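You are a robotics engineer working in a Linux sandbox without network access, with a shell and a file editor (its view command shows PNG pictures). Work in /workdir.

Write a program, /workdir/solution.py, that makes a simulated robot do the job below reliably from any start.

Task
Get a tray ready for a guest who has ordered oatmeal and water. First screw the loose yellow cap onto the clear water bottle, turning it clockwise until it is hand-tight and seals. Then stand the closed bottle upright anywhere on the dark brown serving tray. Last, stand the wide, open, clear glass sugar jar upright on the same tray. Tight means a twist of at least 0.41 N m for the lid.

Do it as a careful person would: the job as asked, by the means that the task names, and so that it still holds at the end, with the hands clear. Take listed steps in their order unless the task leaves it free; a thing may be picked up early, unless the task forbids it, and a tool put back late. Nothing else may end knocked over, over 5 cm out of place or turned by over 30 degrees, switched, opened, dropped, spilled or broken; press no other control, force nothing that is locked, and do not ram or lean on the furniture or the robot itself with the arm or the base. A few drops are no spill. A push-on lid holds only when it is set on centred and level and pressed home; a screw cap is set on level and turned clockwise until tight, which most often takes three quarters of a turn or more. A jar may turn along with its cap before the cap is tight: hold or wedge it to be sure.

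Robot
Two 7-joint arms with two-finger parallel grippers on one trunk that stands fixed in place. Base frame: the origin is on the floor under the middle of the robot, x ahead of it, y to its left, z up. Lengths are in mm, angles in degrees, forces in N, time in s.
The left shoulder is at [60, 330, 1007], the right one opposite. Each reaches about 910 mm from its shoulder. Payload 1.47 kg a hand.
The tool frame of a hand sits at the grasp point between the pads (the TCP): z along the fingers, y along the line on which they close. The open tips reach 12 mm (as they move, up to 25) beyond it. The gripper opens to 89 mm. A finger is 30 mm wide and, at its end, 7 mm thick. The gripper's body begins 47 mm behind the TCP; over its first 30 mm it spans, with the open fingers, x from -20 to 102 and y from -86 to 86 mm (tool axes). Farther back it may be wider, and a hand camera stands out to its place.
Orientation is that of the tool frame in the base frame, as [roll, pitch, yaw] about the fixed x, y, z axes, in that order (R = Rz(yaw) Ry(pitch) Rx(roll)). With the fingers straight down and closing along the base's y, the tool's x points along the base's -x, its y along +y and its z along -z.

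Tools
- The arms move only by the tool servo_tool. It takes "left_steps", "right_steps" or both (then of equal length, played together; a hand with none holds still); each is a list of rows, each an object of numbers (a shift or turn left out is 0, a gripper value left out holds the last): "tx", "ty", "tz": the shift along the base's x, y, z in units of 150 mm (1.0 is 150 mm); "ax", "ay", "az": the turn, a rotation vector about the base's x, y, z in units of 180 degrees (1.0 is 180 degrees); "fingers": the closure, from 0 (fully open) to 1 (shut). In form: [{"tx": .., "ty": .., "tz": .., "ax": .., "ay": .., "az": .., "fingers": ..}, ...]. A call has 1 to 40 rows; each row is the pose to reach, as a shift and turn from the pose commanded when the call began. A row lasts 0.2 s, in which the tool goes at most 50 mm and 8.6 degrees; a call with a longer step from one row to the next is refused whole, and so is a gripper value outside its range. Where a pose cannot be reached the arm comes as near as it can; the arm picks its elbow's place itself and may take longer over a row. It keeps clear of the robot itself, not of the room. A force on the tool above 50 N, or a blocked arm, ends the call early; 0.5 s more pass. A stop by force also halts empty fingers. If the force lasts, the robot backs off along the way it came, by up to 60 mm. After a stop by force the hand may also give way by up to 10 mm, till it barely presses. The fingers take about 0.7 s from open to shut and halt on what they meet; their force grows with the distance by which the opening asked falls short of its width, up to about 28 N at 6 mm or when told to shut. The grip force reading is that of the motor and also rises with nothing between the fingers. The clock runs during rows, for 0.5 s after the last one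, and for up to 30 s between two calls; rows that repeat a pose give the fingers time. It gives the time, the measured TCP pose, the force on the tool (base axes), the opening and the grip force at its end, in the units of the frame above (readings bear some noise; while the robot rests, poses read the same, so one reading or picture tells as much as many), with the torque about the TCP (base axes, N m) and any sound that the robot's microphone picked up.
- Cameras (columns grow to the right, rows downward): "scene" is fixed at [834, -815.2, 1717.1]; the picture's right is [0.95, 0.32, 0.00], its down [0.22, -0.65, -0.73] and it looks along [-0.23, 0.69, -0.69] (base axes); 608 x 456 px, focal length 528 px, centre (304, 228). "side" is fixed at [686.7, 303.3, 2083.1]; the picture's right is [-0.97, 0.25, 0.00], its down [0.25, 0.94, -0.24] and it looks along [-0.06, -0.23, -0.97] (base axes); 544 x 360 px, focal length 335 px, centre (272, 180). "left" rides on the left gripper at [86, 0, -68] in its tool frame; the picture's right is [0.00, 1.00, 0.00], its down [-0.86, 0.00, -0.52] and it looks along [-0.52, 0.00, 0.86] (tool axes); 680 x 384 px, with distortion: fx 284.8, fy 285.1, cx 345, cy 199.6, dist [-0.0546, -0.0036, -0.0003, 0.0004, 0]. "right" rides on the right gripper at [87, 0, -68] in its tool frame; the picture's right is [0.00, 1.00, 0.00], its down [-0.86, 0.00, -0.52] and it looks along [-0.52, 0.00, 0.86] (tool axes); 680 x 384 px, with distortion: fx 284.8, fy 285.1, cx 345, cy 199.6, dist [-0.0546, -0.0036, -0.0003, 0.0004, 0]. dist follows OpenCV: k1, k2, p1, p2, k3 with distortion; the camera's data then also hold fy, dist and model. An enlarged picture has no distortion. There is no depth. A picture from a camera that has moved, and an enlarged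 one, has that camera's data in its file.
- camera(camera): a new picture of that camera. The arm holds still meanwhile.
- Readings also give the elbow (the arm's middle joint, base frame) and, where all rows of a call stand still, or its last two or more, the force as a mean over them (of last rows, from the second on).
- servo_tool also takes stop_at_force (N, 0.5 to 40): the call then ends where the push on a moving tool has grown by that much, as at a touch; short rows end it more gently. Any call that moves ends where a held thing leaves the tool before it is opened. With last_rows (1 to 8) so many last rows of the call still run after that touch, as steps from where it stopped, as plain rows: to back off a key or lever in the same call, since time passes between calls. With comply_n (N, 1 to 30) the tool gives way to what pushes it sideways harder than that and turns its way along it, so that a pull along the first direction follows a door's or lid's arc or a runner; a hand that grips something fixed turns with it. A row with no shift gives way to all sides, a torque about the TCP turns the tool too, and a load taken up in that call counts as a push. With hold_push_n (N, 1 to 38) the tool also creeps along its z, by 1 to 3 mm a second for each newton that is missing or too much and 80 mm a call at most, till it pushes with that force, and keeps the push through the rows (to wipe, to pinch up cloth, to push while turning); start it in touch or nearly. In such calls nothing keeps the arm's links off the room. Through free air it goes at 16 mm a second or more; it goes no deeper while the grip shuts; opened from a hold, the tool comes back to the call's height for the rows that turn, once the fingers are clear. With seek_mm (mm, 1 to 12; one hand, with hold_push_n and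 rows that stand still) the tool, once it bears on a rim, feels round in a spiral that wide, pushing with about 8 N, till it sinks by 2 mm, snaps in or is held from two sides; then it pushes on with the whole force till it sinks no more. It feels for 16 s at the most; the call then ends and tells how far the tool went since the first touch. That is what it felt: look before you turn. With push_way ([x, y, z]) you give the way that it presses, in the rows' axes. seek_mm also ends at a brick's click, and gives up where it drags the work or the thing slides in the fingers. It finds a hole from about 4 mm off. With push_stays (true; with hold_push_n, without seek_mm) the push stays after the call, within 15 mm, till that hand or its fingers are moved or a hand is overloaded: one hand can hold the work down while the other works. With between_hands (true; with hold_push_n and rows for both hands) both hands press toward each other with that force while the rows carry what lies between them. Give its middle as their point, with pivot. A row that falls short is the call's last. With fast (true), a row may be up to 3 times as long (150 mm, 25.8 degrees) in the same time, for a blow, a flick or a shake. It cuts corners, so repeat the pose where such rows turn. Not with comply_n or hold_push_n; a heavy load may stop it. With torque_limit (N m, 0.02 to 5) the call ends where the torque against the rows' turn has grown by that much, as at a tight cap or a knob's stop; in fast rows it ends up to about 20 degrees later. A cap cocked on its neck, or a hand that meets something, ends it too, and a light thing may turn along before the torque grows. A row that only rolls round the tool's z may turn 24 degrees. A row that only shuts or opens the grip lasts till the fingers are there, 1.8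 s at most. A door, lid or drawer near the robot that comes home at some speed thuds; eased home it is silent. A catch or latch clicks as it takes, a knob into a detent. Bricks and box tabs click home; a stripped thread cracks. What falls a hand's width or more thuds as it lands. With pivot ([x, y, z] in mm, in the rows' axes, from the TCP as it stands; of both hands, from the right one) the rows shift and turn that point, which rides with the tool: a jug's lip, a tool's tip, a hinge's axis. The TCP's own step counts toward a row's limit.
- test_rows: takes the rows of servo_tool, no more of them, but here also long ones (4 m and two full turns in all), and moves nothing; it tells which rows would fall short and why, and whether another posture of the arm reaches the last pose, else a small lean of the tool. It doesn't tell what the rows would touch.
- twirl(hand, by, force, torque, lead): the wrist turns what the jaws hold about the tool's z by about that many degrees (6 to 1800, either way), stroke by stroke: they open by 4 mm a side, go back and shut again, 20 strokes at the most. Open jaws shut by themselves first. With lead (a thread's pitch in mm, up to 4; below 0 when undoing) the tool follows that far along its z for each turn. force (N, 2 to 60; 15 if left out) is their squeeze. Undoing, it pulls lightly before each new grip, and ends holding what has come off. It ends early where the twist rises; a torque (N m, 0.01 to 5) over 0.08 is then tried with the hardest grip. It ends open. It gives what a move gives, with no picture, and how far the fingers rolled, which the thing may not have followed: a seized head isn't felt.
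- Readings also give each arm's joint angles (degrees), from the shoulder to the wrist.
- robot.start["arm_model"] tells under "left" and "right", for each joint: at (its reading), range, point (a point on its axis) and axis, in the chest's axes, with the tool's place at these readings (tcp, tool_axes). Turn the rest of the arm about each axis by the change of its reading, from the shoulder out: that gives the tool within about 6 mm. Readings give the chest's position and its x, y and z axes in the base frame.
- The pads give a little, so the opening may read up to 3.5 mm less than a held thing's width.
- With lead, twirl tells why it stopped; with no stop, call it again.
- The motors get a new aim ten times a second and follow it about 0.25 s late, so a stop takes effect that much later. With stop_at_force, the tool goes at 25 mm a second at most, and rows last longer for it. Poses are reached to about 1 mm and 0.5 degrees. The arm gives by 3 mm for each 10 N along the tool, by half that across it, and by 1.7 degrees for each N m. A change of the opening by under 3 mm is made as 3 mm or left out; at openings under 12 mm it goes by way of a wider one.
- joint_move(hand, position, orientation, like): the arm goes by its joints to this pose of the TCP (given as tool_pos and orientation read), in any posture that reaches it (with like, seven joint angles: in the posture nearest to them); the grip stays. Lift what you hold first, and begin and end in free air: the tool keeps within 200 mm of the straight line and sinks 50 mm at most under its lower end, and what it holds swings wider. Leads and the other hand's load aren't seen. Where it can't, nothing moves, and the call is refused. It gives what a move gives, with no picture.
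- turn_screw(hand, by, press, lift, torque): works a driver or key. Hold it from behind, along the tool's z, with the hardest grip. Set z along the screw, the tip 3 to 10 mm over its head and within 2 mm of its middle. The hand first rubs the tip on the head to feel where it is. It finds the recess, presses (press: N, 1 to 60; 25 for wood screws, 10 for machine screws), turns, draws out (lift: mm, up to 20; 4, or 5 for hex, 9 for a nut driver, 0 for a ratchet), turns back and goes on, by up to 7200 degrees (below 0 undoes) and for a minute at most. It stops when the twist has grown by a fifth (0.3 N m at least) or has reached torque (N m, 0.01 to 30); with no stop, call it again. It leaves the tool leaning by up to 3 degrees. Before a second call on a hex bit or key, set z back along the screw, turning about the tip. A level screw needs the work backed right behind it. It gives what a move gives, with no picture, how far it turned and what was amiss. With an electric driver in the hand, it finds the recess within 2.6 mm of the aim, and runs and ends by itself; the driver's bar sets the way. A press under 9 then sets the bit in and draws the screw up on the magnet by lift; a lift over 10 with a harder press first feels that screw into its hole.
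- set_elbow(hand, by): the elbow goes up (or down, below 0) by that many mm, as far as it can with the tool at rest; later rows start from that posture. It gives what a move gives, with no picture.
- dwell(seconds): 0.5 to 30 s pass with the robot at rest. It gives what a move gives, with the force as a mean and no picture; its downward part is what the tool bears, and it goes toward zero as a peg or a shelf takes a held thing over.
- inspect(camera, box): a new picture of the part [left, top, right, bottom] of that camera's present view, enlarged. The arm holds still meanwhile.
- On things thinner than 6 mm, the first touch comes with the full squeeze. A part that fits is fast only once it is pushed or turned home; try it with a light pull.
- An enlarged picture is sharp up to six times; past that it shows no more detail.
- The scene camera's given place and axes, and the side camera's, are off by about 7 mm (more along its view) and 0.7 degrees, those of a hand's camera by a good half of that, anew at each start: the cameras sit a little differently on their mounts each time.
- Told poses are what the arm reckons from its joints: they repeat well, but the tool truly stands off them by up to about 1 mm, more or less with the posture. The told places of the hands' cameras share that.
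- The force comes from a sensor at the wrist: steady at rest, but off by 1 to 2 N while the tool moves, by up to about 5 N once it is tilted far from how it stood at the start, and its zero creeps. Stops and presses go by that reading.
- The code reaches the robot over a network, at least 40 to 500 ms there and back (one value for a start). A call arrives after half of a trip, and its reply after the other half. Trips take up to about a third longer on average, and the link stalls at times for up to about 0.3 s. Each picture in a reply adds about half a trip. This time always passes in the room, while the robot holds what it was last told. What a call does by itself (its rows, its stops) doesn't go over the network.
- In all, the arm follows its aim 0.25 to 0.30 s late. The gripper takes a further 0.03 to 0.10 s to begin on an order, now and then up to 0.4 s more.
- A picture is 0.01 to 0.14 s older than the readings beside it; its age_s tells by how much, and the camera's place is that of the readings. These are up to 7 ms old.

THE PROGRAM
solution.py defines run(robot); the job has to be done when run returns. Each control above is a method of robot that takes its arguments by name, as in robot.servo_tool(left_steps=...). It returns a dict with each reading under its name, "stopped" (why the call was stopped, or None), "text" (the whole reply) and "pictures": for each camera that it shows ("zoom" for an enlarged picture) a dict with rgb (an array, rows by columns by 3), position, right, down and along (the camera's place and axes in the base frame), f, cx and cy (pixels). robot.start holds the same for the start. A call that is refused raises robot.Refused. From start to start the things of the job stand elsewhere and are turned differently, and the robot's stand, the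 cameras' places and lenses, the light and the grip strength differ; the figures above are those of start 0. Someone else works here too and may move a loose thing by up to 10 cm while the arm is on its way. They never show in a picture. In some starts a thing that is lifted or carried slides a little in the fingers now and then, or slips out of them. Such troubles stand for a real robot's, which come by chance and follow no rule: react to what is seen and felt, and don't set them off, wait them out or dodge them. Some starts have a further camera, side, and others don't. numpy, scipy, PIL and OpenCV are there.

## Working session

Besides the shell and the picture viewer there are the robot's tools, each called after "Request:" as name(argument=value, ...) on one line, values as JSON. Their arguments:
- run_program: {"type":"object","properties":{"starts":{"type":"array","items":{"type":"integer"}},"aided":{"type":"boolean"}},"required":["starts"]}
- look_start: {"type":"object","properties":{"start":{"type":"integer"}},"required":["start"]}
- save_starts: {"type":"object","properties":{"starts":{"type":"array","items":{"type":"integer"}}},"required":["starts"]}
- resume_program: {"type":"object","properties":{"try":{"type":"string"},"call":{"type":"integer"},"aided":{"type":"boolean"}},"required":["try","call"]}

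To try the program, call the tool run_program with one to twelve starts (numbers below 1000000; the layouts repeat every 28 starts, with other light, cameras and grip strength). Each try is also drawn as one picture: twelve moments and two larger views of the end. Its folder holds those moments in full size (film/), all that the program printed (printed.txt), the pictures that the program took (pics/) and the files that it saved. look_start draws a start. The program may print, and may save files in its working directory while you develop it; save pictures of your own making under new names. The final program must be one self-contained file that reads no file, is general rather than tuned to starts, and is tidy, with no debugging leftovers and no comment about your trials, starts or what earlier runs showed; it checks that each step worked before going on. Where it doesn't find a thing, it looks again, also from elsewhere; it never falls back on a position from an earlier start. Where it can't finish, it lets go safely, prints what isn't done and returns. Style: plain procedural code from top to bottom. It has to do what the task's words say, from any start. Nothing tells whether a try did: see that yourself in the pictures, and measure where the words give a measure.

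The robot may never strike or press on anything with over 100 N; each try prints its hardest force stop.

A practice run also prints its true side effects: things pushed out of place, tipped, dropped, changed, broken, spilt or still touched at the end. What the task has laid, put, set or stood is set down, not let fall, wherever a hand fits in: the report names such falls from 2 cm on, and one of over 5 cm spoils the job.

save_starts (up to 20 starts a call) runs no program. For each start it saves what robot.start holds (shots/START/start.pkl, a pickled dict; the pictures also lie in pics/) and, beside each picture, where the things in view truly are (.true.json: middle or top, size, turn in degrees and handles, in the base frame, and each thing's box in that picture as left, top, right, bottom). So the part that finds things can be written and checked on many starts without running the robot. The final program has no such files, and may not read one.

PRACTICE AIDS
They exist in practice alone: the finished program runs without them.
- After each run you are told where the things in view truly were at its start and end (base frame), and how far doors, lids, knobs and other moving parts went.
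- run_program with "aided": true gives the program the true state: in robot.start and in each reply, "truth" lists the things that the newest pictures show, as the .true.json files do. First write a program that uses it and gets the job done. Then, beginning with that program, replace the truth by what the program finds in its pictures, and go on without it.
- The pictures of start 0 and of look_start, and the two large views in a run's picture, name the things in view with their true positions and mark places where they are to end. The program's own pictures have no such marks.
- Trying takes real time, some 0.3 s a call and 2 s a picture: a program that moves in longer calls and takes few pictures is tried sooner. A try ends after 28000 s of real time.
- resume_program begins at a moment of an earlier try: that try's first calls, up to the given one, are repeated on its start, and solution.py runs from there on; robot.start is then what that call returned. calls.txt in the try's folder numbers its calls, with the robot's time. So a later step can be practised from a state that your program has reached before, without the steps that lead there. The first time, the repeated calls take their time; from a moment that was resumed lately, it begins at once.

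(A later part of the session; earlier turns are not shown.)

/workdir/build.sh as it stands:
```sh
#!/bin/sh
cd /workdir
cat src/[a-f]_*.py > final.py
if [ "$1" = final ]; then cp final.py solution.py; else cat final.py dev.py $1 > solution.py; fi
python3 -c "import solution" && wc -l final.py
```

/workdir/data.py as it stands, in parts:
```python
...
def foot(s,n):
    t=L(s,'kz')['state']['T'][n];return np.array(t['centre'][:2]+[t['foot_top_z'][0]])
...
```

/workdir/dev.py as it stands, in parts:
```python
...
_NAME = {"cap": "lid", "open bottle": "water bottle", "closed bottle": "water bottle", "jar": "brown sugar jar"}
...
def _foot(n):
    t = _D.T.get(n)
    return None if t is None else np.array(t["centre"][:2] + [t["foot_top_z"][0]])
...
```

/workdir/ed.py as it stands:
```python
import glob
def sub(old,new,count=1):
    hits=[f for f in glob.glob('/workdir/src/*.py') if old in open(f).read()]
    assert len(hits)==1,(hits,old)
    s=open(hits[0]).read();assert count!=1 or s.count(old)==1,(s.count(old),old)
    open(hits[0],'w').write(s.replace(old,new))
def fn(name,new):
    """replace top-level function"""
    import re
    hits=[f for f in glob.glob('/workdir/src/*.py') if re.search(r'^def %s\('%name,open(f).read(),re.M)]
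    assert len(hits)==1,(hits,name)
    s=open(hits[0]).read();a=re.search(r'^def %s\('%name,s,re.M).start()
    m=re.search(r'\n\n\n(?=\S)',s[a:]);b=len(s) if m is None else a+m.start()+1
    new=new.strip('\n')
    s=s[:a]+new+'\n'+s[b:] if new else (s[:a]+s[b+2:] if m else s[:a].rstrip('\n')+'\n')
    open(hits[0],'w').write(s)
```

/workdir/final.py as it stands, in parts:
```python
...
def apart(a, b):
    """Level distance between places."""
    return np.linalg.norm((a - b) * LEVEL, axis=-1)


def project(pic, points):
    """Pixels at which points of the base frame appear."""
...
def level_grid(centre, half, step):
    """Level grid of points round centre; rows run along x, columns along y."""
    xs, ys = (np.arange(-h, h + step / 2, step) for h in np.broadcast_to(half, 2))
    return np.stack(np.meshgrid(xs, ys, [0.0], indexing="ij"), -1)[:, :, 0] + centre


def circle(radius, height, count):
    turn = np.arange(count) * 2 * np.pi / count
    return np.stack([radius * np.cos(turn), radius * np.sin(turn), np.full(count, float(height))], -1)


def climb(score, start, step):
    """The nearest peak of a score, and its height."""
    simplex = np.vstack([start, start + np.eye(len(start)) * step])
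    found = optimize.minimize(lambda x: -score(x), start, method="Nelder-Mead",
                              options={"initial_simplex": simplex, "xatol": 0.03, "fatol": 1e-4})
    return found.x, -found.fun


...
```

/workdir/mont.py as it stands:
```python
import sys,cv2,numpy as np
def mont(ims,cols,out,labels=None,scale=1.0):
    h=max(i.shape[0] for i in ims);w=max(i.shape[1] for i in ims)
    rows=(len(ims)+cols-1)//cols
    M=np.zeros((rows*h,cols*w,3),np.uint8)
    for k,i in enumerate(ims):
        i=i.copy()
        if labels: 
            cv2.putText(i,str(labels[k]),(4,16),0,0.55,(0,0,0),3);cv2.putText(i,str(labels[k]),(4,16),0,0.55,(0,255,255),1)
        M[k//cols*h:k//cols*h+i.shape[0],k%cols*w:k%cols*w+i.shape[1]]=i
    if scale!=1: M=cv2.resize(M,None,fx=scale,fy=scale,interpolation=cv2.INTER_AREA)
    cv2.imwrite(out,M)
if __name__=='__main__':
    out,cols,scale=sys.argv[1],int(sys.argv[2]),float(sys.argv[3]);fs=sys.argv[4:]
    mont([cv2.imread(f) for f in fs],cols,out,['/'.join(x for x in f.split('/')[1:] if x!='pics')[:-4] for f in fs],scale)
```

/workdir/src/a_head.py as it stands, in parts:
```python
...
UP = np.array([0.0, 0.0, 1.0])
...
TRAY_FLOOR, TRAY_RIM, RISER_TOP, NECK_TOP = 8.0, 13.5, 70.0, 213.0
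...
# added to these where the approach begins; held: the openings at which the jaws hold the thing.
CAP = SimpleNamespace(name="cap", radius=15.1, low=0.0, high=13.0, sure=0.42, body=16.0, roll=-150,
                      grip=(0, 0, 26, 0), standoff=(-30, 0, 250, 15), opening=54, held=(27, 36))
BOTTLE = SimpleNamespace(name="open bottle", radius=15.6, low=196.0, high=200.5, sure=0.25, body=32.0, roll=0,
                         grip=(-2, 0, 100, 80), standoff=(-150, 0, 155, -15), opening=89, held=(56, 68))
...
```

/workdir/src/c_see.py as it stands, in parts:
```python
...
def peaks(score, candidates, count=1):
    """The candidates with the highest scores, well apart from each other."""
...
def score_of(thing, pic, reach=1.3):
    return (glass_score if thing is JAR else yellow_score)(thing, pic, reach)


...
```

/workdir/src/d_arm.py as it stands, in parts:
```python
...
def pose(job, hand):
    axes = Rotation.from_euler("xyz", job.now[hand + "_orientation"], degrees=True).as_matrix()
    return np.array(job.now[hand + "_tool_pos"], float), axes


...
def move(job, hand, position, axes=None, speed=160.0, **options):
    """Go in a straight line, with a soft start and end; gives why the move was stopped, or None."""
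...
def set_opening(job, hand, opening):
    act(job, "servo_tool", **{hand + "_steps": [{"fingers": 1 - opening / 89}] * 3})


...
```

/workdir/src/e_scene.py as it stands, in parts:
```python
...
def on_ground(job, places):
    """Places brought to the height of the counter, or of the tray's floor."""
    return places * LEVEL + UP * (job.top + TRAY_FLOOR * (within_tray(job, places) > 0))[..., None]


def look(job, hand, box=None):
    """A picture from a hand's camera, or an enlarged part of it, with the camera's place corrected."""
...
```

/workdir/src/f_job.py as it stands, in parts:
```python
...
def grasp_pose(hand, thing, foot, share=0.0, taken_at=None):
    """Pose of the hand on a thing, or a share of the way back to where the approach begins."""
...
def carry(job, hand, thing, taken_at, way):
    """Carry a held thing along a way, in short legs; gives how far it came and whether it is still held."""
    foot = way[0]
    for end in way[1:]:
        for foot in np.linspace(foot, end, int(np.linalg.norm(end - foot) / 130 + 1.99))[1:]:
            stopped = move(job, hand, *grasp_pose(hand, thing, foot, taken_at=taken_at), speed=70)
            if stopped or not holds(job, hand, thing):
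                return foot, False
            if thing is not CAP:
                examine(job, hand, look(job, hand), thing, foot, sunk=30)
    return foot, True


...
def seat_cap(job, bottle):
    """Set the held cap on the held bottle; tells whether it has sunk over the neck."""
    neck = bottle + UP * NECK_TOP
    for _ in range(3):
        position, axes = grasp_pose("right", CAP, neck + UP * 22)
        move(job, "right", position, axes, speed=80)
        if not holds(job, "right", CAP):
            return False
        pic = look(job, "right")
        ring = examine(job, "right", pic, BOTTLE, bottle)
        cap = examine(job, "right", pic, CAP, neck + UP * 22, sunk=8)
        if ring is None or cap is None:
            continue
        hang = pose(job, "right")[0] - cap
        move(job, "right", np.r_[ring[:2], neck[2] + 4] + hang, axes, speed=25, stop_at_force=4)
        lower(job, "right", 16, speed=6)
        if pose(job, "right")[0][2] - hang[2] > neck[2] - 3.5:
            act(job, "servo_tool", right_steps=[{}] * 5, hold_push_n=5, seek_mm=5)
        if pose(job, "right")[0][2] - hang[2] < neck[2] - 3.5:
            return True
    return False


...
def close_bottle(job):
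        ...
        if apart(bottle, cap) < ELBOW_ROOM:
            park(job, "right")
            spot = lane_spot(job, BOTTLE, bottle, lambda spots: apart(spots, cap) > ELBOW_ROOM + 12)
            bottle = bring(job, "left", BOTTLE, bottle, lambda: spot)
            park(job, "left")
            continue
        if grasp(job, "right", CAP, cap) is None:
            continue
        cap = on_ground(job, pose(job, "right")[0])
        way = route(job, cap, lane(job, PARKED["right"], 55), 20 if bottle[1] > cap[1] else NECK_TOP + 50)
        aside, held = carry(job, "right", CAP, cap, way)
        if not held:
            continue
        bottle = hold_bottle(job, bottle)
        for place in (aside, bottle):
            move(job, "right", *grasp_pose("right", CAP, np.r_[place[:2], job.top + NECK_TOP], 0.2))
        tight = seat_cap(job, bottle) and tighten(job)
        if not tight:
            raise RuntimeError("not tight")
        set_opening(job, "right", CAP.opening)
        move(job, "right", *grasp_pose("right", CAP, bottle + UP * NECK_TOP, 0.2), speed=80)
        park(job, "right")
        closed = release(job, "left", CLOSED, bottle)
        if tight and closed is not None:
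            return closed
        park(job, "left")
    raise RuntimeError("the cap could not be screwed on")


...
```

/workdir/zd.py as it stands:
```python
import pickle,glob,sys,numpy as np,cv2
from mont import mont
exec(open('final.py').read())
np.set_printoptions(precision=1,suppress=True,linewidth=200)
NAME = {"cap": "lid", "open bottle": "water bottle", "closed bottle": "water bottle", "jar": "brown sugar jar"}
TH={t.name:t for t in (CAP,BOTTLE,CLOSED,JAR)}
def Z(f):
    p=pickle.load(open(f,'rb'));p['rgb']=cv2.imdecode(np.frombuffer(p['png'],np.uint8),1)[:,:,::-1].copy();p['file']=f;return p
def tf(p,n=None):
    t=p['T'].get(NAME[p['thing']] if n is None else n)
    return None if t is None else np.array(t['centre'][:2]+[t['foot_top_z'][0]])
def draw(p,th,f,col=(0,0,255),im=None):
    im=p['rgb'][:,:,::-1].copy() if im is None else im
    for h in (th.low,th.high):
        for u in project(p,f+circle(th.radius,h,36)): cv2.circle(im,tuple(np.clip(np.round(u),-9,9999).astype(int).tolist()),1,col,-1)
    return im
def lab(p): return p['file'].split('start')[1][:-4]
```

View /workdir/v/a.png

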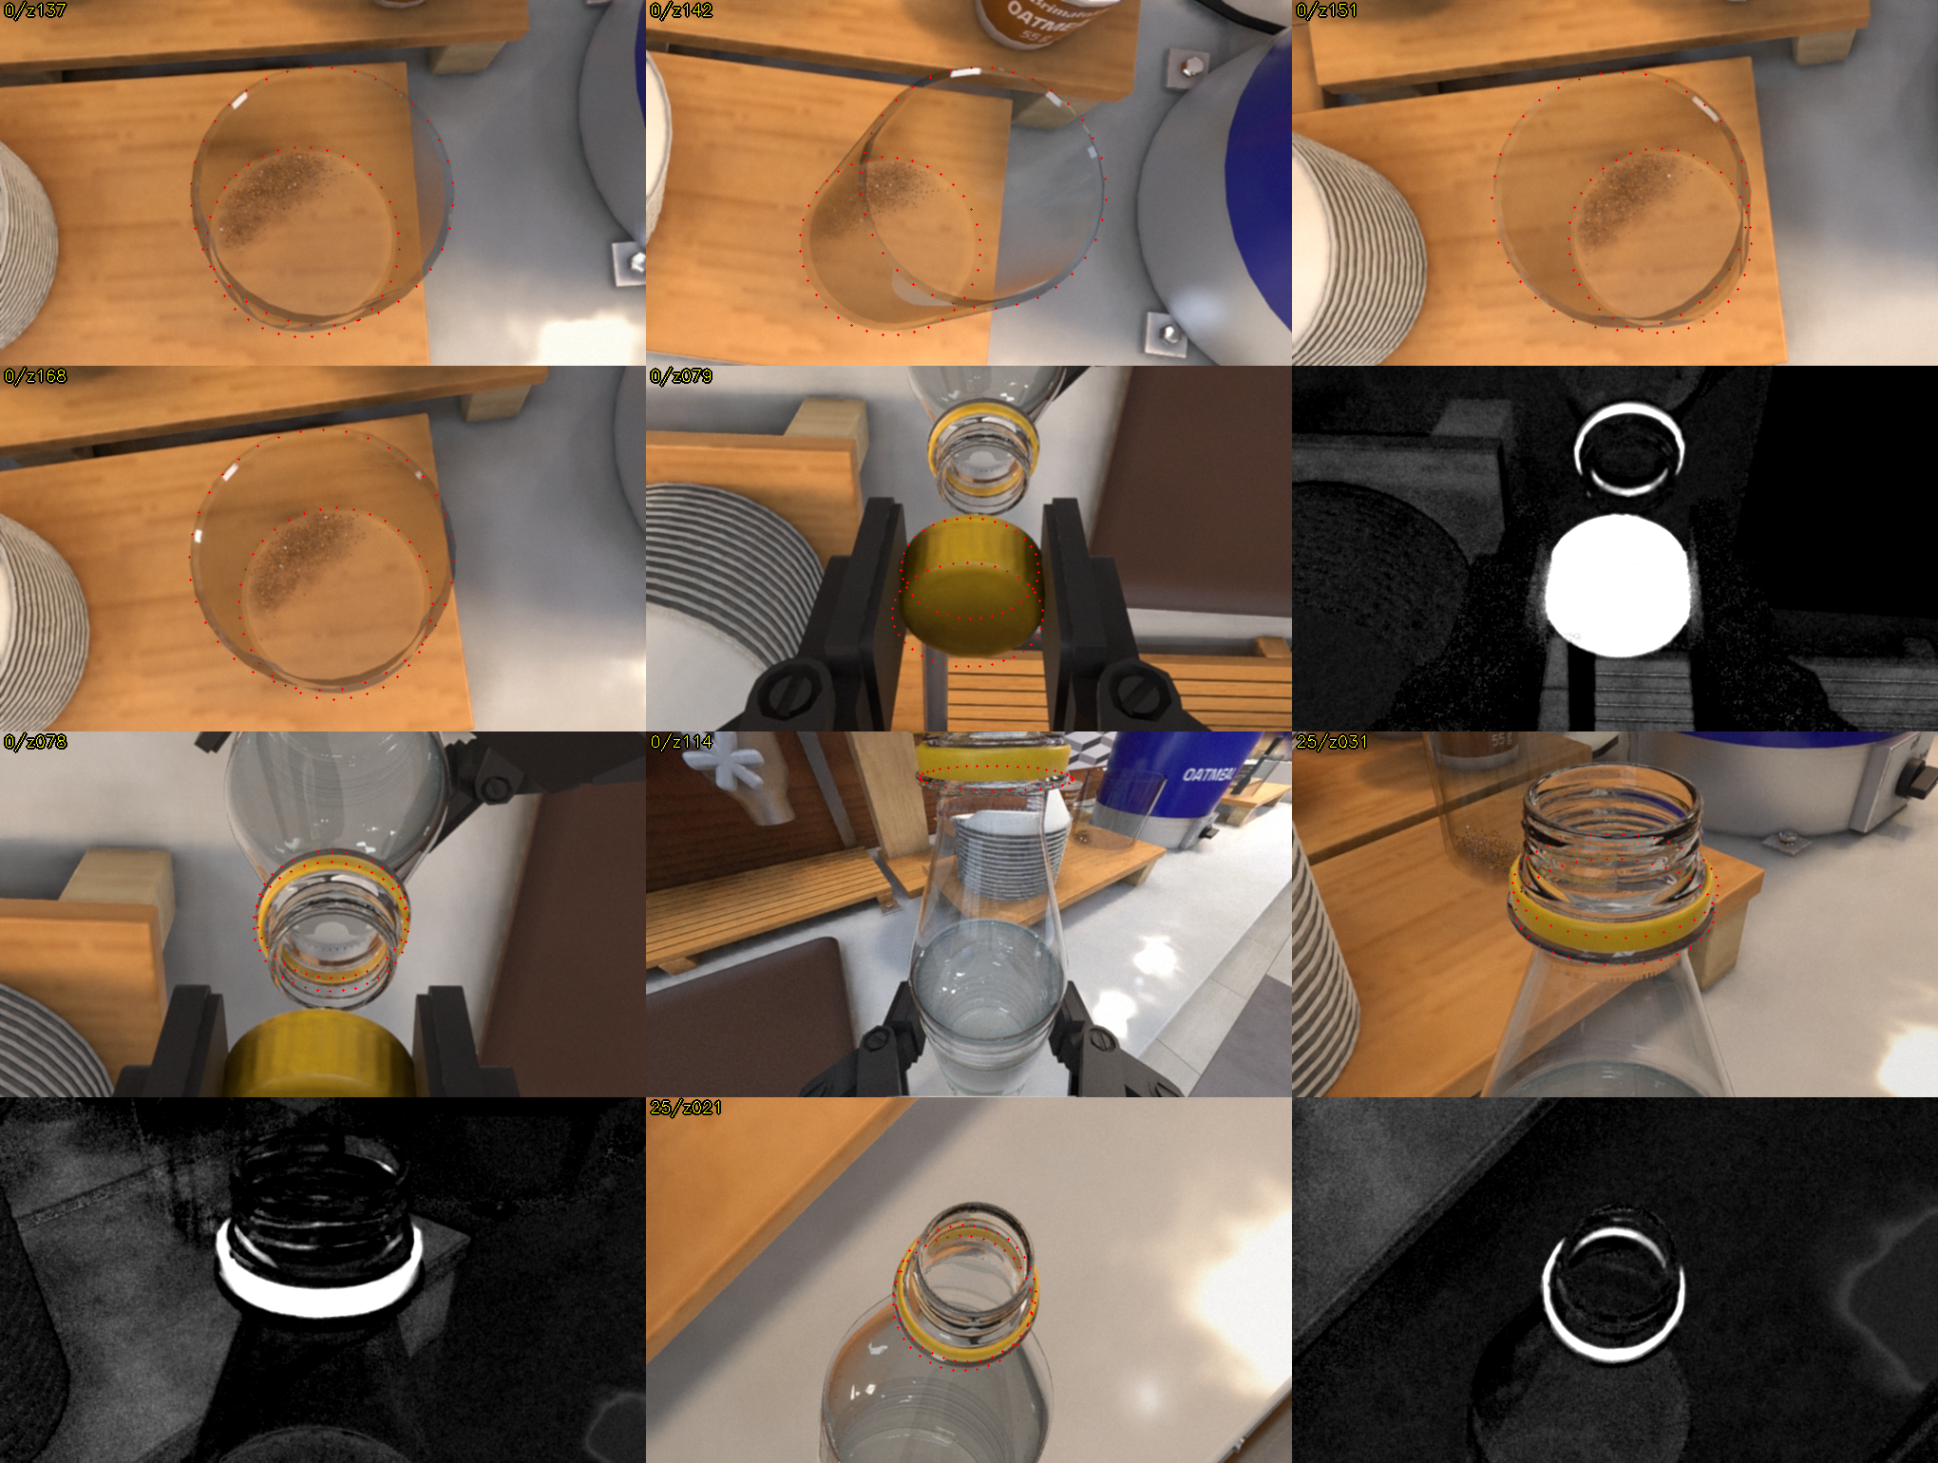

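```bash
cd /workdir && sed 's/ q \[[^]]*\]//' runs/013_start0/log.txt | cut -c1-150 | sed -n '18,48p'; grep "TRUE lid" runs/013_start0/log.txt | sed -n 6,12p; python3 - <<'E'
from zd import *
for n in ('z079',):
    p=Z('runs/013_start0/'+n+'.pkl');print(p['T']['lid'],p['tool'][0])
E
```

```text
22 t28 close_bottle/grasp/move R [ 553.4 -115.3  895.9] F [0.1 0.3 0. ] Mz 0.0 w 54.0 0.2 
23 t31 grasp/lower/move R [ 553.5 -115.2  887.5] F [-0.2  0.1  0.7] Mz 0.0 w 54.0 0.0 ['stopped in row 11 (right hand): TOUCH']
24 t32 close_bottle/grasp/move R [ 553.1 -115.1  890.6] F [-0.3  0.3  0. ] Mz 0.0 w 54.0 0.0 
25 t34 close_bottle/grasp/set_opening R [ 553.3 -115.6  890.6] F [0.  0.2 0.1] Mz 0.0 w 31.2 27.7 
      TRUE lid [ 556. -116.  886.    0.] yaw 179.0
26 t36 close_bottle/carry/move R [ 553.2 -115.4  911.7] F [0.3 0.4 0.1] Mz -0.01 w 31.2 28.4 
      TRUE lid [ 549. -225.  885.    1.] yaw 168.0
27 t38 close_bottle/carry/move R [ 546.4 -224.5  910.6] F [ 0.   0.5 -0.1] Mz 0.0 w 31.2 27.5 
      TRUE lid [ 542. -333.  885.    0.] yaw 155.0
28 t41 close_bottle/carry/move R [ 540.  -331.6  911.2] F [ 0.   0.5 -0.4] Mz 0.0 w 31.2 27.4 
      TRUE lid [ 535. -441.  888.    1.] yaw 140.0
29 t43 close_bottle/carry/move R [ 533.3 -439.7  911.2] F [ 0.2  0.2 -0.4] Mz -0.01 w 31.2 27.9 
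30 t47 search/go_above/move L [ 587.6  -16.3 1229.9] F [ 0.4 -0.1  0.3] Mz -0.01 w 88.8 0.0 
32    SEE search left open bottle ok q 0.46 [677.  -18.3 865. ] exp [ 0.1 -0.3  0. ] err [ 0.  -2.3  0. ]
34    SEE search left open bottle ok q 0.47 [677.1 -18.4 865. ] exp [ 0.2 -0.1  0. ] err [ 0.1 -2.4  0. ]
35 t49 bring/grasp/set_opening L [ 587.7  -16.1 1229.9] F [ 0.6 -0.2  0.7] Mz -0.02 w 88.8 0.0 
36 t51 bring/grasp/move L [ 545.4   57.6 1120.8] F [ 1.2 -0.2  1.1] Mz -0.03 w 88.8 0.0 
38    SEE grasp left open bottle ok q 0.51 [677.5 -18.4 865. ] exp [ 0.5 -0.   0. ] err [ 0.5 -2.4  0. ]
39 t54 bring/grasp/move L [ 596.8   25.7 1057.5] F [0.8 0.  2.2] Mz -0.05 w 88.8 0.0 
41    SEE grasp left open bottle ok q 0.49 [677.4 -17.7 865. ] exp [-0.2  0.7  0. ] err [ 0.4 -1.7  0. ]
42 t57 bring/grasp/move L [ 636.9    5.1 1011.4] F [ 0.8 -0.5  2.3] Mz 0.01 w 88.8 0.1 
44    SEE grasp left open bottle ok q 0.46 [677.4 -17.  865. ] exp [0.  0.6 0. ] err [ 0.4 -1.   0. ]
45 t61 bring/grasp/move L [675.5 -15.9 965.3] F [0.9 0.  1.8] Mz -0.07 w 88.8 0.1 
46 t62 bring/grasp/set_opening L [675.3 -15.8 965.5] F [1.  0.  1.9] Mz -0.09 w 61.5 27.6 
      TRUE water bottle [677. -17. 899.   0.] yaw -176.0
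47 t64 bring/carry/move L [675.5 -16.3 999.1] F [ 0.8 -0.3 -2.4] Mz -0.03 w 61.5 27.5 
49    SEE carry left open bottle NONE q 0.22 [685.6 -22.8 896.9] exp [ 8.2 -5.8 -3.1] err [ 8.6 -5.8 -1.1]
      TRUE water bottle [563. -17. 899.   0.] yaw 178.0
50 t67 bring/carry/move L [ 561.7  -16.1 1000. ] F [ 0.7 -0.9 -2.3] Mz 0.04 w 61.5 27.8 
52    SEE carry left open bottle NONE q 0.09 [567.7 -18.7 898.7] exp [ 4.3 -1.6 -1.3] err [ 3.7 -2.7 -0.3]
      TRUE water bottle [563. -25. 899.   0.] yaw 178.0
      TRUE lid [ 529. -441. 1130.    2.] yaw 140.0
      TRUE lid [ 562.  -27. 1132.    3.] yaw -177.0
      TRUE lid [ 566.  -26. 1106.    0.] yaw -177.0
      TRUE lid [ 563.  -24. 1086.    0.] yaw -177.0
      TRUE lid [ 563.  -24. 1071.    0.] yaw -178.0
      TRUE lid [ 563.  -25. 1068.    0.] yaw -86.0
      TRUE lid [ 566.  -24. 1103.    1.] yaw -86.0
{'name': 'lid', 'centre': [566.0, -26.0, 1113.0], 'size': [32.0, 32.0, 13.0], 'yaw': -177.0, 'tilt': 0, 'foot_top_z': [1106.0, 1119.0]} [ 564.1  -25.5 1126.4]
```

```bash
cd /workdir && python3 - <<'E'
from ed import *
fn('examine','''
def examine(job, hand, pic, thing, foot, loose=0):
    """Enlarge the part of a picture where a thing should be; gives its foot, or None if it isn't there.

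    With loose, the thing may be that much higher or lower, and its height is measured too."""
    heights = thing.low - 8 - loose, thing.high + 8 + loose
    pixels = project(pic, foot + np.vstack([circle(thing.radius + 22, height, 12) for height in heights]))
    first, last = np.clip([pixels.min(0), pixels.max(0)], 0, pic["rgb"].shape[1::-1]).astype(int)
    if (last - first).min() < 20:
        return None
    score = score_of(thing, look(job, hand, first.tolist() + last.tolist()))
    found = peaks(score, [level_grid(foot + UP * up, 14, 1) for up in range(-loose, loose + 1, 2)])[0]
    free = 3 if loose else 2
    found[:free], quality = climb(lambda x: score(np.r_[x, foot[free:]])[0], found[:free], 0.7)
    return found if quality > thing.sure else None
''')
sub('radius=15.1','radius=15.4');sub('radius=15.6','radius=16.0')
sub('CAP, neck + UP * 22, sunk=8','CAP, neck + UP * 22, loose=10')
sub('''            if thing is not CAP:
                examine(job, hand, look(job, hand), thing, foot, sunk=30)
''','''            if thing is not CAP:
                look(job, hand)
''')
sub('''        cap = on_ground(job, pose(job, "right")[0])
''','''        cap = on_ground(job, pose(job, "right")[0])
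        examine(job, "right", look(job, "right"), CAP, cap, loose=10)
''')
sub('''move(job, "right", *grasp_pose("right", CAP, bottle + UP * NECK_TOP, 0.2), speed=80)''','''move(job, "right", pose(job, "right")[0] + UP * 40, speed=80)''')
sub('''        if pose(job, "right")[0][2] - hang[2] < neck[2] - 3.5:
''','''        if pose(job, "right")[0][2] - hang[2] < neck[2] - 3.5:
            set_opening(job, "right", 46)
            move(job, "right", *grasp_pose("right", CAP, ring + UP * (NECK_TOP - 6.5)), speed=25)
''')
E
cat > over.py <<'E'

_examine2 = examine
def examine(job, hand, pic, thing, foot, loose=0):
    r = _examine2(job, hand, pic, thing, foot, loose)
    t = _foot(_NAME[thing.name])
    if t is None or apart(t, foot) > 18 or abs(t[2] - foot[2]) > 20: return None
    if r is not None and apart(t, r) < 4 and not loose: return r
    return t if loose else np.r_[t[:2], foot[2]]
E
./build.sh over.py
```

```text
581 final.py
```

Request:
run_program(starts=[0,1,2,3,4,5,12,13,19,25], aided=true)

```text
start 0: the program ran to its end; ended at 248 s after 179 calls; force stops 0; side effects: staff bottle tipped; tray was pushed out of place; picture: runs/014_start0/film.png
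truly, at the start (base frame, mm): water bottle middle [677.0, -16.0, 971.0], turned -176.0 degrees; serving tray middle [692.0, 259.0, 874.0], turned 87.0 degrees; brown sugar jar middle [736.0, -426.0, 990.0], turned -146.0 degrees; lid middle [556.0, -116.0, 871.0], turned 179.0 degrees; foam bowl middle [749.0, -200.0, 1041.0], turned -6.0 degrees; foam bowl middle [749.0, -200.0, 1034.0], turned -6.0 degrees; foam bowl middle [749.0, -200.0, 1028.0], turned -6.0 degrees; foam bowl middle [749.0, -200.0, 1021.0], turned -6.0 degrees; foam bowl middle [749.0, -200.0, 1015.0], turned -6.0 degrees; foam bowl middle [749.0, -200.0, 1008.0], turned -6.0 degrees
truly, at the end (base frame, mm): water bottle middle [685.0, 340.0, 905.0], turned -70.0 degrees; serving tray middle [657.0, 386.0, 874.0], turned 57.0 degrees; brown sugar jar middle [736.0, -426.0, 990.0], turned -146.0 degrees; raisin flakes knob middle [908.0, 64.0, 1080.0], turned to 0.0 degrees (shut 0.0, open 360.0); berry flakes knob middle [911.0, 229.0, 1080.0], turned to 0.0 degrees (shut 0.0, open 360.0); foam bowl middle [749.0, -200.0, 1041.0], turned -6.0 degrees; foam bowl middle [749.0, -200.0, 1034.0], turned -6.0 degrees; foam bowl middle [749.0, -200.0, 1028.0], turned -6.0 degrees; foam bowl middle [749.0, -200.0, 1021.0], turned -6.0 degrees; foam bowl middle [749.0, -200.0, 1015.0], turned -6.0 degrees; foam bowl middle [749.0, -200.0, 1008.0], turned -6.0 degrees; foam bowl middle [749.0, -200.0, 1002.0], turned -6.0 degrees; foam bowl middle [749.0, -200.0, 996.0], turned -6.0 degrees; plastic spoon middle [945.0, -139.0, 1264.0], turned 89.0 degrees; foam bowl middle [749.0, -200.0, 989.0], turned -6.0 degrees; cereal spoon beaker middle [946.0, -133.0, 1242.0], turned -91.0 degrees
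truly, parts that move: fruit rings knob turns from 0 (shut) to 360 (open) degrees: 0 at the start, 0 to 0 on the way, 0 at the end; berry flakes knob turns from 0 (shut) to 360 (open) degrees: 0 at the start, 0 to 0 on the way, 0 at the end; raisin flakes knob turns from 0 (shut) to 360 (open) degrees: 0 at the start, 0 to 0 on the way, 0 at the end
File "solution.py", line 341, in search
    raise RuntimeError(f"the {thing.name} is not to be seen standing on the counter")
RuntimeError: the closed bottle is not to be seen standing on the counter

start 1: the program ran to its end; ended at 254 s after 171 calls; force stops 0; side effects: staff bottle tipped; tray was pushed out of place; picture: runs/014_start1/film.png
truly, at the start (base frame, mm): water bottle middle [545.0, -179.0, 965.0], turned -102.0 degrees; serving tray middle [668.0, 264.0, 868.0], turned -91.0 degrees; brown sugar jar middle [773.0, -391.0, 984.0], turned -105.0 degrees
truly, at the end (base frame, mm): water bottle middle [732.0, 408.0, 899.0], turned 71.0 degrees; serving tray middle [708.0, 482.0, 868.0], turned -83.0 degrees; brown sugar jar middle [773.0, -391.0, 984.0], turned -105.0 degrees; raisin flakes knob middle [913.0, 66.0, 1074.0], turned to 0.0 degrees (shut 0.0, open 360.0); berry flakes knob middle [916.0, 231.0, 1074.0], turned to 0.0 degrees (shut 0.0, open 360.0); foam bowl middle [755.0, -198.0, 1035.0], turned -6.0 degrees; foam bowl middle [754.0, -198.0, 1028.0], turned -6.0 degrees; foam bowl middle [754.0, -198.0, 1022.0], turned -6.0 degrees; foam bowl middle [754.0, -198.0, 1015.0], turned -6.0 degrees; foam bowl middle [754.0, -198.0, 1009.0], turned -6.0 degrees; foam bowl middle [754.0, -198.0, 1002.0], turned -6.0 degrees; foam bowl middle [754.0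, -198.0, 996.0], turned -6.0 degrees; fruit rings knob middle [919.0, 396.0, 1074.0], turned to 0.0 degrees (shut 0.0, open 360.0); foam bowl middle [754.0, -198.0, 990.0], turned -6.0 degrees; foam bowl middle [754.0, -198.0, 983.0], turned -6.0 degrees; plastic spoon middle [951.0, -138.0, 1258.0], turned 89.0 degrees
truly, parts that move: fruit rings knob turns from 0 (shut) to 360 (open) degrees: 0 at the start, 0 to 0 on the way, 0 at the end; berry flakes knob turns from 0 (shut) to 360 (open) degrees: 0 at the start, 0 to 0 on the way, 0 at the end; raisin flakes knob turns from 0 (shut) to 360 (open) degrees: 0 at the start, 0 to 0 on the way, 0 at the end
File "solution.py", line 341, in search
    raise RuntimeError(f"the {thing.name} is not to be seen standing on the counter")
RuntimeError: the closed bottle is not to be seen standing on the counter

start 2: the program ran to its end; ended at 321 s after 204 calls; force stops 0; side effects: none; picture: runs/014_start2/film.png
truly, at the start (base frame, mm): water bottle middle [699.0, 89.0, 964.0], turned -3.0 degrees; serving tray middle [640.0, 425.0, 867.0], turned 87.0 degrees; brown sugar jar middle [772.0, -345.0, 983.0], turned 64.0 degrees; lid middle [589.0, -34.0, 864.0], turned -178.0 degrees; foam bowl middle [787.0, -106.0, 1033.0], turned -3.0 degrees; foam bowl middle [787.0, -106.0, 1027.0], turned -3.0 degrees; foam bowl middle [787.0, -106.0, 1021.0], turned -3.0 degrees; foam bowl middle [787.0, -106.0, 1014.0], turned -3.0 degrees; foam bowl middle [787.0, -106.0, 1008.0], turned -3.0 degrees; foam bowl middle [787.0, -106.0, 1001.0], turned -3.0 degrees
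truly, at the end (base frame, mm): water bottle middle [652.0, 523.0, 972.0], turned 33.0 degrees; serving tray middle [640.0, 425.0, 867.0], turned 87.0 degrees; brown sugar jar middle [642.0, 365.0, 921.0], turned 125.0 degrees; lid middle [652.0, 523.0, 1076.0], turned -37.0 degrees; oatmeal kettle lid middle [887.0, -682.0, 1191.0], turned to -0.0 degrees (shut 0.0, open 100.0); fruit rings knob middle [915.0, 497.0, 1073.0], turned to 0.0 degrees (shut 0.0, open 360.0); berry flakes knob middle [922.0, 333.0, 1073.0], turned to 0.0 degrees (shut 0.0, open 360.0); apple middle [679.0, 785.0, 1116.0], turned -145.0 degrees; oatmeal kettle dial middle [728.0, -689.0, 897.0], turned to 70.0 degrees (shut 0.0, open 140.0); foam bowl middle [787.0, -106.0, 1033.0], turned -3.0 degrees; foam bowl middle [787.0, -106.0, 1027.0], turned -3.0 degrees; foam bowl middle [787.0, -106.0, 1021.0], turned -3.0 degrees; apple middle [600.0, 832.0, 1104.0], turned 105.0 degrees
truly, parts that move: berry flakes knob turns from 0 (shut) to 360 (open) degrees: 0 at the start, 0 to 0 on the way, 0 at the end; fruit rings knob turns from 0 (shut) to 360 (open) degrees: 0 at the start, 0 to 0 on the way, 0 at the end; raisin flakes knob turns from 0 (shut) to 360 (open) degrees: 0 at the start, 0 to 0 on the way, 0 at the end; oatmeal kettle dial turns from 0 (shut) to 140 (open) degrees: 70 at the start, 70 to 70 on the way, 70 at the end; oatmeal kettle lid turns from 0 (shut) to 100 (open) degrees: -0 at the start, -0 to -0 on the way, -0 at the end

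start 3: the program ran to its end; ended at 366 s after 269 calls; force stops 0; side effects: none; picture: runs/014_start3/film.png
truly, at the start (base frame, mm): water bottle middle [674.0, -61.0, 981.0], turned -164.0 degrees; serving tray middle [692.0, 275.0, 883.0], turned 82.0 degrees; brown sugar jar middle [665.0, -495.0, 999.0], turned 12.0 degrees; lid middle [536.0, -165.0, 881.0], turned 173.0 degrees; foam bowl middle [719.0, -268.0, 1050.0], turned -12.0 degrees; foam bowl middle [719.0, -268.0, 1044.0], turned -12.0 degrees; foam bowl middle [719.0, -268.0, 1037.0], turned -12.0 degrees; foam bowl middle [719.0, -268.0, 1031.0], turned -12.0 degrees; foam bowl middle [719.0, -268.0, 1024.0], turned -12.0 degrees; foam bowl middle [719.0, -268.0, 1018.0], turned -12.0 degrees; foam bowl middle [719.0, -268.0, 1011.0], turned -12.0 degrees
truly, at the end (base frame, mm): water bottle middle [709.0, 371.0, 989.0], turned -131.0 degrees; serving tray middle [692.0, 275.0, 883.0], turned 82.0 degrees; brown sugar jar middle [566.0, -20.0, 929.0], turned 54.0 degrees; foam bowl middle [719.0, -268.0, 1050.0], turned -12.0 degrees; foam bowl middle [719.0, -268.0, 1044.0], turned -12.0 degrees; foam bowl middle [719.0, -268.0, 1037.0], turned -12.0 degrees; foam bowl middle [719.0, -268.0, 1031.0], turned -12.0 degrees; foam bowl middle [719.0, -268.0, 1024.0], turned -12.0 degrees; foam bowl middle [719.0, -268.0, 1018.0], turned -12.0 degrees; foam bowl middle [719.0, -268.0, 1011.0], turned -12.0 degrees; foam bowl middle [719.0, -268.0, 1005.0], turned -12.0 degrees; foam bowl middle [719.0, -268.0, 999.0], turned -12.0 degrees; foam bowl middle [719.0, -268.0, 992.0], turned -12.0 degrees; foam bowl middle [719.0, -268.0, 986.0], turned -12.0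 degrees; foam bowl middle [719.0, -268.0, 979.0], turned -12.0 degrees; bowl riser middle [707.0, -367.0, 909.0], turned -97.0 degrees
truly, parts that move: fruit rings knob turns from 0 (shut) to 360 (open) degrees: 0 at the start, 0 to 0 on the way, 0 at the end; berry flakes knob turns from 0 (shut) to 360 (open) degrees: 0 at the start, 0 to 0 on the way, 0 at the end; raisin flakes knob turns from 0 (shut) to 360 (open) degrees: 0 at the start, 0 to 0 on the way, 0 at the end; oatmeal kettle dial turns from 0 (shut) to 140 (open) degrees: 70 at the start, 70 to 70 on the way, 70 at the end
^^^^^^^^^^^^^^^^^^^^^^^^
  File "solution.py", line 481, in bring
    raise RuntimeError(f"the {thing.name} could not be brought to its place")
RuntimeError: the jar could not be brought to its place

start 4: the program ran to its end; ended at 312 s after 210 calls; force stops 0; side effects: none; picture: runs/014_start4/film.png
truly, at the start (base frame, mm): water bottle middle [731.0, -69.0, 974.0], turned -126.0 degrees; serving tray middle [741.0, 361.0, 876.0], turned -79.0 degrees; brown sugar jar middle [697.0, -487.0, 992.0], turned -179.0 degrees
truly, at the end (base frame, mm): water bottle middle [724.0, 456.0, 982.0], turned -93.0 degrees; serving tray middle [741.0, 361.0, 876.0], turned -79.0 degrees; brown sugar jar middle [759.0, 300.0, 930.0], turned -110.0 degrees; lid middle [724.0, 456.0, 1085.0], turned -46.0 degrees; apple middle [774.0, 656.0, 1126.0], turned -152.0 degrees; apple middle [701.0, 714.0, 1113.0], turned 98.0 degrees; foam bowl middle [769.0, -241.0, 1043.0], turned -10.0 degrees; foam bowl middle [769.0, -241.0, 1037.0], turned -10.0 degrees; apple middle [754.0, 693.0, 1076.0], turned -72.0 degrees; foam bowl middle [769.0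, -241.0, 1030.0], turned -10.0 degrees; foam bowl middle [769.0, -241.0, 1024.0], turned -10.0 degrees; foam bowl middle [769.0, -241.0, 1017.0], turned -10.0 degrees; foam bowl middle [769.0, -241.0, 1011.0], turned -10.0 degrees; foam bowl middle [769.0, -241.0, 1005.0], turned -10.0 degrees; apple middle [825.0, 676.0, 1094.0], turned 67.0 degrees; foam bowl middle [769.0, -241.0, 998.0], turned -10.0 degrees
truly, parts that move: fruit rings knob turns from 0 (shut) to 360 (open) degrees: 0 at the start, 0 to 0 on the way, 0 at the end; berry flakes knob turns from 0 (shut) to 360 (open) degrees: 0 at the start, 0 to 0 on the way, 0 at the end; raisin flakes knob turns from 0 (shut) to 360 (open) degrees: 0 at the start, 0 to 0 on the way, 0 at the end; oatmeal kettle lid turns from 0 (shut) to 100 (open) degrees: -0 at the start, -0 to -0 on the way, -0 at the end; oatmeal kettle dial turns from 0 (shut) to 140 (open) degrees: 70 at the start, 70 to 70 on the way, 70 at the end

start 5: the program ran to its end; ended at 369 s after 237 calls; force stops 0; side effects: none; picture: runs/014_start5/film.png
truly, at the start (base frame, mm): water bottle middle [687.0, 12.0, 962.0], turned 53.0 degrees; serving tray middle [697.0, 374.0, 864.0], turned -10.0 degrees; brown sugar jar middle [824.0, -325.0, 981.0], turned -81.0 degrees; lid middle [590.0, -75.0, 862.0], turned -178.0 degrees
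truly, at the end (base frame, mm): water bottle middle [792.0, 359.0, 970.0], turned 78.0 degrees; serving tray middle [697.0, 374.0, 864.0], turned -10.0 degrees; brown sugar jar middle [641.0, 381.0, 919.0], turned -19.0 degrees; lid middle [792.0, 359.0, 1074.0], turned -52.0 degrees; apple middle [692.0, 743.0, 1114.0], turned -145.0 degrees; foam bowl middle [788.0, -149.0, 1031.0], turned -4.0 degrees; fruit rings knob middle [924.0, 452.0, 1070.0], turned to 0.0 degrees (shut 0.0, open 360.0); foam bowl middle [788.0, -149.0, 1025.0], turned -4.0 degrees; apple middle [614.0, 791.0, 1102.0], turned 104.0 degrees; foam bowl middle [788.0, -149.0, 1018.0], turned -4.0 degrees; foam bowl middle [788.0, -149.0, 1012.0], turned -4.0 degrees; foam bowl middle [788.0, -149.0, 1005.0], turned -4.0 degrees; foam bowl middle [788.0, -149.0, 999.0], turned -4.0 degrees; apple middle [669.0, 777.0, 1064.0], turned -66.0 degrees; berry flakes knob middle [929.0, 287.0, 1070.0], turned to 0.0 degrees (shut 0.0, open 360.0); foam bowl middle [788.0, -149.0, 993.0], turned -4.0 degrees
truly, parts that move: berry flakes knob turns from 0 (shut) to 360 (open) degrees: 0 at the start, 0 to 0 on the way, 0 at the end; fruit rings knob turns from 0 (shut) to 360 (open) degrees: 0 at the start, 0 to 0 on the way, 0 at the end; raisin flakes knob turns from 0 (shut) to 360 (open) degrees: 0 at the start, 0 to 0 on the way, 0 at the end; oatmeal kettle dial turns from 0 (shut) to 140 (open) degrees: 70 at the start, 70 to 70 on the way, 70 at the end

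start 12: the program ran to its end; ended at 330 s after 216 calls; force stops 0; side effects: none; picture: runs/014_start12/film.png
truly, at the start (base frame, mm): water bottle middle [533.0, -214.0, 979.0], turned 95.0 degrees; serving tray middle [644.0, 235.0, 881.0], turned -98.0 degrees; brown sugar jar middle [673.0, -445.0, 997.0], turned -64.0 degrees; lid middle [527.0, -119.0, 879.0], turned 178.0 degrees; foam bowl middle [719.0, -207.0, 1048.0], turned -8.0 degrees; foam bowl middle [719.0, -207.0, 1041.0], turned -8.0 degrees; foam bowl middle [719.0, -207.0, 1035.0], turned -8.0 degrees; foam bowl middle [719.0, -207.0, 1029.0], turned -8.0 degrees; foam bowl middle [719.0, -207.0, 1022.0], turned -8.0 degrees; foam bowl middle [719.0, -207.0, 1016.0], turned -8.0 degrees; foam bowl middle [719.0, -207.0, 1009.0], turned -8.0 degrees; foam bowl middle [719.0, -207.0, 1003.0], turned -8.0 degrees; foam bowl middle [719.0, -207.0, 996.0], turned -8.0 degrees; foam bowl middle [719.0, -207.0, 990.0], turned -8.0 degrees; foam bowl middle [719.0, -207.0, 984.0], turned -8.0 degrees; foam bowl middle [719.0, -207.0, 977.0], turned -8.0 degrees
truly, at the end (base frame, mm): water bottle middle [656.0, 328.0, 987.0], turned 138.0 degrees; serving tray middle [644.0, 235.0, 881.0], turned -98.0 degrees; brown sugar jar middle [634.0, 172.0, 935.0], turned -4.0 degrees; lid middle [656.0, 328.0, 1090.0], turned -63.0 degrees; apple middle [684.0, 690.0, 1130.0], turned -149.0 degrees; apple middle [609.0, 743.0, 1118.0], turned 101.0 degrees; foam bowl middle [719.0, -207.0, 1048.0], turned -8.0 degrees; foam bowl middle [719.0, -207.0, 1041.0], turned -8.0 degrees; foam bowl middle [719.0, -207.0, 1035.0], turned -8.0 degrees; foam bowl middle [719.0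, -207.0, 1029.0], turned -8.0 degrees; foam bowl middle [719.0, -207.0, 1022.0], turned -8.0 degrees; foam bowl middle [719.0, -207.0, 1016.0], turned -8.0 degrees; foam bowl middle [719.0, -207.0, 1009.0], turned -8.0 degrees; foam bowl middle [719.0, -207.0, 1003.0], turned -8.0 degrees; fruit rings knob middle [896.0, 384.0, 1087.0], turned to 0.0 degrees (shut 0.0, open 360.0); foam bowl middle [719.0, -207.0, 996.0], turned -8.0 degrees
truly, parts that move: fruit rings knob turns from 0 (shut) to 360 (open) degrees: 0 at the start, 0 to 0 on the way, 0 at the end; berry flakes knob turns from 0 (shut) to 360 (open) degrees: 0 at the start, 0 to 0 on the way, 0 at the end; raisin flakes knob turns from 0 (shut) to 360 (open) degrees: 0 at the start, 0 to 0 on the way, 0 at the end; oatmeal kettle lid turns from 0 (shut) to 100 (open) degrees: -0 at the start, -0 to -0 on the way, -0 at the end; oatmeal kettle dial turns from 0 (shut) to 140 (open) degrees: 70 at the start, 70 to 70 on the way, 70 at the end

start 13: the program ran to its end; ended at 299 s after 204 calls; force stops 0; side effects: none; picture: runs/014_start13/film.png
truly, at the start (base frame, mm): water bottle middle [626.0, 102.0, 979.0], turned -96.0 degrees; serving tray middle [657.0, 457.0, 882.0], turned 16.0 degrees; brown sugar jar middle [767.0, -291.0, 998.0], turned 96.0 degrees; lid middle [598.0, -65.0, 879.0], turned -175.0 degrees; foam bowl middle [799.0, -127.0, 1049.0], turned 0.0 degrees; foam bowl middle [799.0, -127.0, 1042.0], turned 0.0 degrees; foam bowl middle [799.0, -127.0, 1036.0], turned 0.0 degrees; foam bowl middle [799.0, -127.0, 1029.0], turned 0.0 degrees; foam bowl middle [799.0, -127.0, 1023.0], turned 0.0 degrees
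truly, at the end (base frame, mm): water bottle middle [749.0, 483.0, 987.0], turned -62.0 degrees; serving tray middle [657.0, 457.0, 882.0], turned 16.0 degrees; brown sugar jar middle [603.0, 437.0, 936.0], turned 163.0 degrees; lid middle [749.0, 483.0, 1091.0], turned -38.0 degrees; apple middle [650.0, 758.0, 1131.0], turned -142.0 degrees; foam bowl middle [799.0, -127.0, 1049.0], turned 0.0 degrees; fruit rings knob middle [899.0, 481.0, 1088.0], turned to 0.0 degrees (shut 0.0, open 360.0); foam bowl middle [799.0, -127.0, 1042.0], turned 0.0 degrees; foam bowl middle [799.0, -127.0, 1036.0], turned 0.0 degrees; foam bowl middle [799.0, -127.0, 1029.0], turned 0.0 degrees; apple middle [569.0, 801.0, 1119.0], turned 108.0 degrees; foam bowl middle [799.0, -127.0, 1023.0], turned 0.0 degrees; foam bowl middle [799.0, -127.0, 1016.0], turned 0.0 degrees; berry flakes knob middle [914.0, 317.0, 1088.0], turned to 0.0 degrees (shut 0.0, open 360.0); bowl riser middle [808.0, -227.0, 908.0], turned -85.0 degrees; foam bowl middle [799.0, -127.0, 1010.0], turned 0.0 degrees
truly, parts that move: berry flakes knob turns from 0 (shut) to 360 (open) degrees: 0 at the start, 0 to 0 on the way, 0 at the end; fruit rings knob turns from 0 (shut) to 360 (open) degrees: 0 at the start, 0 to 0 on the way, 0 at the end; raisin flakes knob turns from 0 (shut) to 360 (open) degrees: 0 at the start, 0 to 0 on the way, 0 at the end; oatmeal kettle dial turns from 0 (shut) to 140 (open) degrees: 70 at the start, 70 to 70 on the way, 70 at the end

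start 19: the program ran to its end; ended at 118 s after 96 calls; force stops 0; side effects: staff bottle is still touched; picture: runs/014_start19/film.png
truly, at the start (base frame, mm): water bottle middle [721.0, 154.0, 961.0], turned -109.0 degrees; serving tray middle [590.0, 499.0, 864.0], turned 105.0 degrees; brown sugar jar middle [727.0, -308.0, 980.0], turned -73.0 degrees; lid middle [542.0, -26.0, 861.0], turned -175.0 degrees; foam bowl middle [744.0, -87.0, 1031.0], turned 0.0 degrees; foam bowl middle [744.0, -87.0, 1024.0], turned 0.0 degrees; foam bowl middle [744.0, -87.0, 1018.0], turned 0.0 degrees; foam bowl middle [744.0, -87.0, 1011.0], turned 0.0 degrees; foam bowl middle [744.0, -87.0, 1005.0], turned 0.0 degrees; foam bowl middle [744.0, -87.0, 999.0], turned 0.0 degrees; foam bowl middle [744.0, -87.0, 992.0], turned 0.0 degrees; foam bowl middle [744.0, -87.0, 986.0], turned 0.0 degrees; foam bowl middle [744.0, -87.0, 979.0], turned 0.0 degrees; foam bowl middle [744.0, -87.0, 973.0], turned 0.0 degrees; foam bowl middle [744.0, -87.0, 967.0], turned 0.0 degrees; foam bowl middle [744.0, -87.0, 960.0], turned 0.0 degrees
truly, at the end (base frame, mm): water bottle middle [542.0, 10.0, 962.0], turned -129.0 degrees; serving tray middle [590.0, 499.0, 864.0], turned 105.0 degrees; brown sugar jar middle [727.0, -308.0, 980.0], turned -73.0 degrees; foam bowl middle [744.0, -87.0, 947.0], turned 0.0 degrees; foam bowl middle [744.0, -87.0, 954.0], turned 0.0 degrees; foam bowl middle [744.0, -87.0, 960.0], turned 0.0 degrees; foam bowl middle [744.0, -87.0, 967.0], turned 0.0 degrees; foam bowl middle [744.0, -87.0, 973.0], turned 0.0 degrees; foam bowl middle [744.0, -87.0, 979.0], turned 0.0 degrees; foam bowl middle [744.0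, -87.0, 986.0], turned 0.0 degrees; foam bowl middle [744.0, -87.0, 992.0], turned 0.0 degrees; foam bowl middle [744.0, -87.0, 999.0], turned 0.0 degrees; foam bowl middle [744.0, -87.0, 1005.0], turned 0.0 degrees; foam bowl middle [744.0, -87.0, 1011.0], turned 0.0 degrees; foam bowl middle [744.0, -87.0, 1018.0], turned 0.0 degrees; foam bowl middle [744.0, -87.0, 1031.0], turned 0.0 degrees
truly, parts that move: berry flakes knob turns from 0 (shut) to 360 (open) degrees: 0 at the start, 0 to 0 on the way, 0 at the end; raisin flakes knob turns from 0 (shut) to 360 (open) degrees: 0 at the start, 0 to 0 on the way, 0 at the end; oatmeal kettle dial turns from 0 (shut) to 140 (open) degrees: 70 at the start, 70 to 70 on the way, 70 at the end
obot)
    ~~~~^^^^^^^
  File "solution.py", line 574, in run
    bottle = close_bottle(job)
  File "solution.py", line 547, in close_bottle
    raise RuntimeError("not tight")
RuntimeError: not tight

start 25: the program ran to its end; ended at 160 s after 117 calls; force stops 0; side effects: staff bottle/cap is still touched; picture: runs/014_start25/film.png
truly, at the start (base frame, mm): water bottle middle [659.0, -258.0, 977.0], turned -42.0 degrees; serving tray middle [714.0, 423.0, 879.0], turned 101.0 degrees; brown sugar jar middle [889.0, -425.0, 995.0], turned -71.0 degrees
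truly, at the end (base frame, mm): water bottle middle [655.0, -75.0, 977.0], turned -31.0 degrees; serving tray middle [714.0, 423.0, 879.0], turned 101.0 degrees; brown sugar jar middle [889.0, -425.0, 995.0], turned -71.0 degrees; lid middle [648.0, -355.0, 1141.0], turned 156.0 degrees; foam bowl middle [852.0, -195.0, 1046.0], turned -2.0 degrees; foam bowl middle [852.0, -195.0, 1040.0], turned -2.0 degrees; foam bowl middle [852.0, -195.0, 1033.0], turned -2.0 degrees; foam bowl middle [852.0, -195.0, 1027.0], turned -2.0 degrees; foam bowl middle [852.0, -195.0, 1020.0], turned -2.0 degrees; foam bowl middle [852.0, -195.0, 1014.0], turned -2.0 degrees; foam bowl middle [852.0, -195.0, 1007.0], turned -2.0 degrees; foam bowl middle [852.0, -195.0, 1001.0], turned -2.0 degrees; foam bowl middle [852.0, -195.0, 995.0], turned -2.0 degrees; foam bowl middle [852.0, -195.0, 988.0], turned -2.0 degrees; foam bowl middle [852.0, -195.0, 982.0], turned -2.0 degrees; foam bowl middle [852.0, -195.0, 975.0], turned -2.0 degrees
truly, parts that move: fruit rings knob turns from 0 (shut) to 360 (open) degrees: 0 at the start, 0 to 0 on the way, 0 at the end; berry flakes knob turns from 0 (shut) to 360 (open) degrees: 0 at the start, 0 to 0 on the way, 0 at the end
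ACH - 5)
  File "solution.py", line 388, in lane_spot
    raise RuntimeError(f"there is no room on the counter for the {thing.name}")
RuntimeError: there is no room on the counter for the open bottle
```

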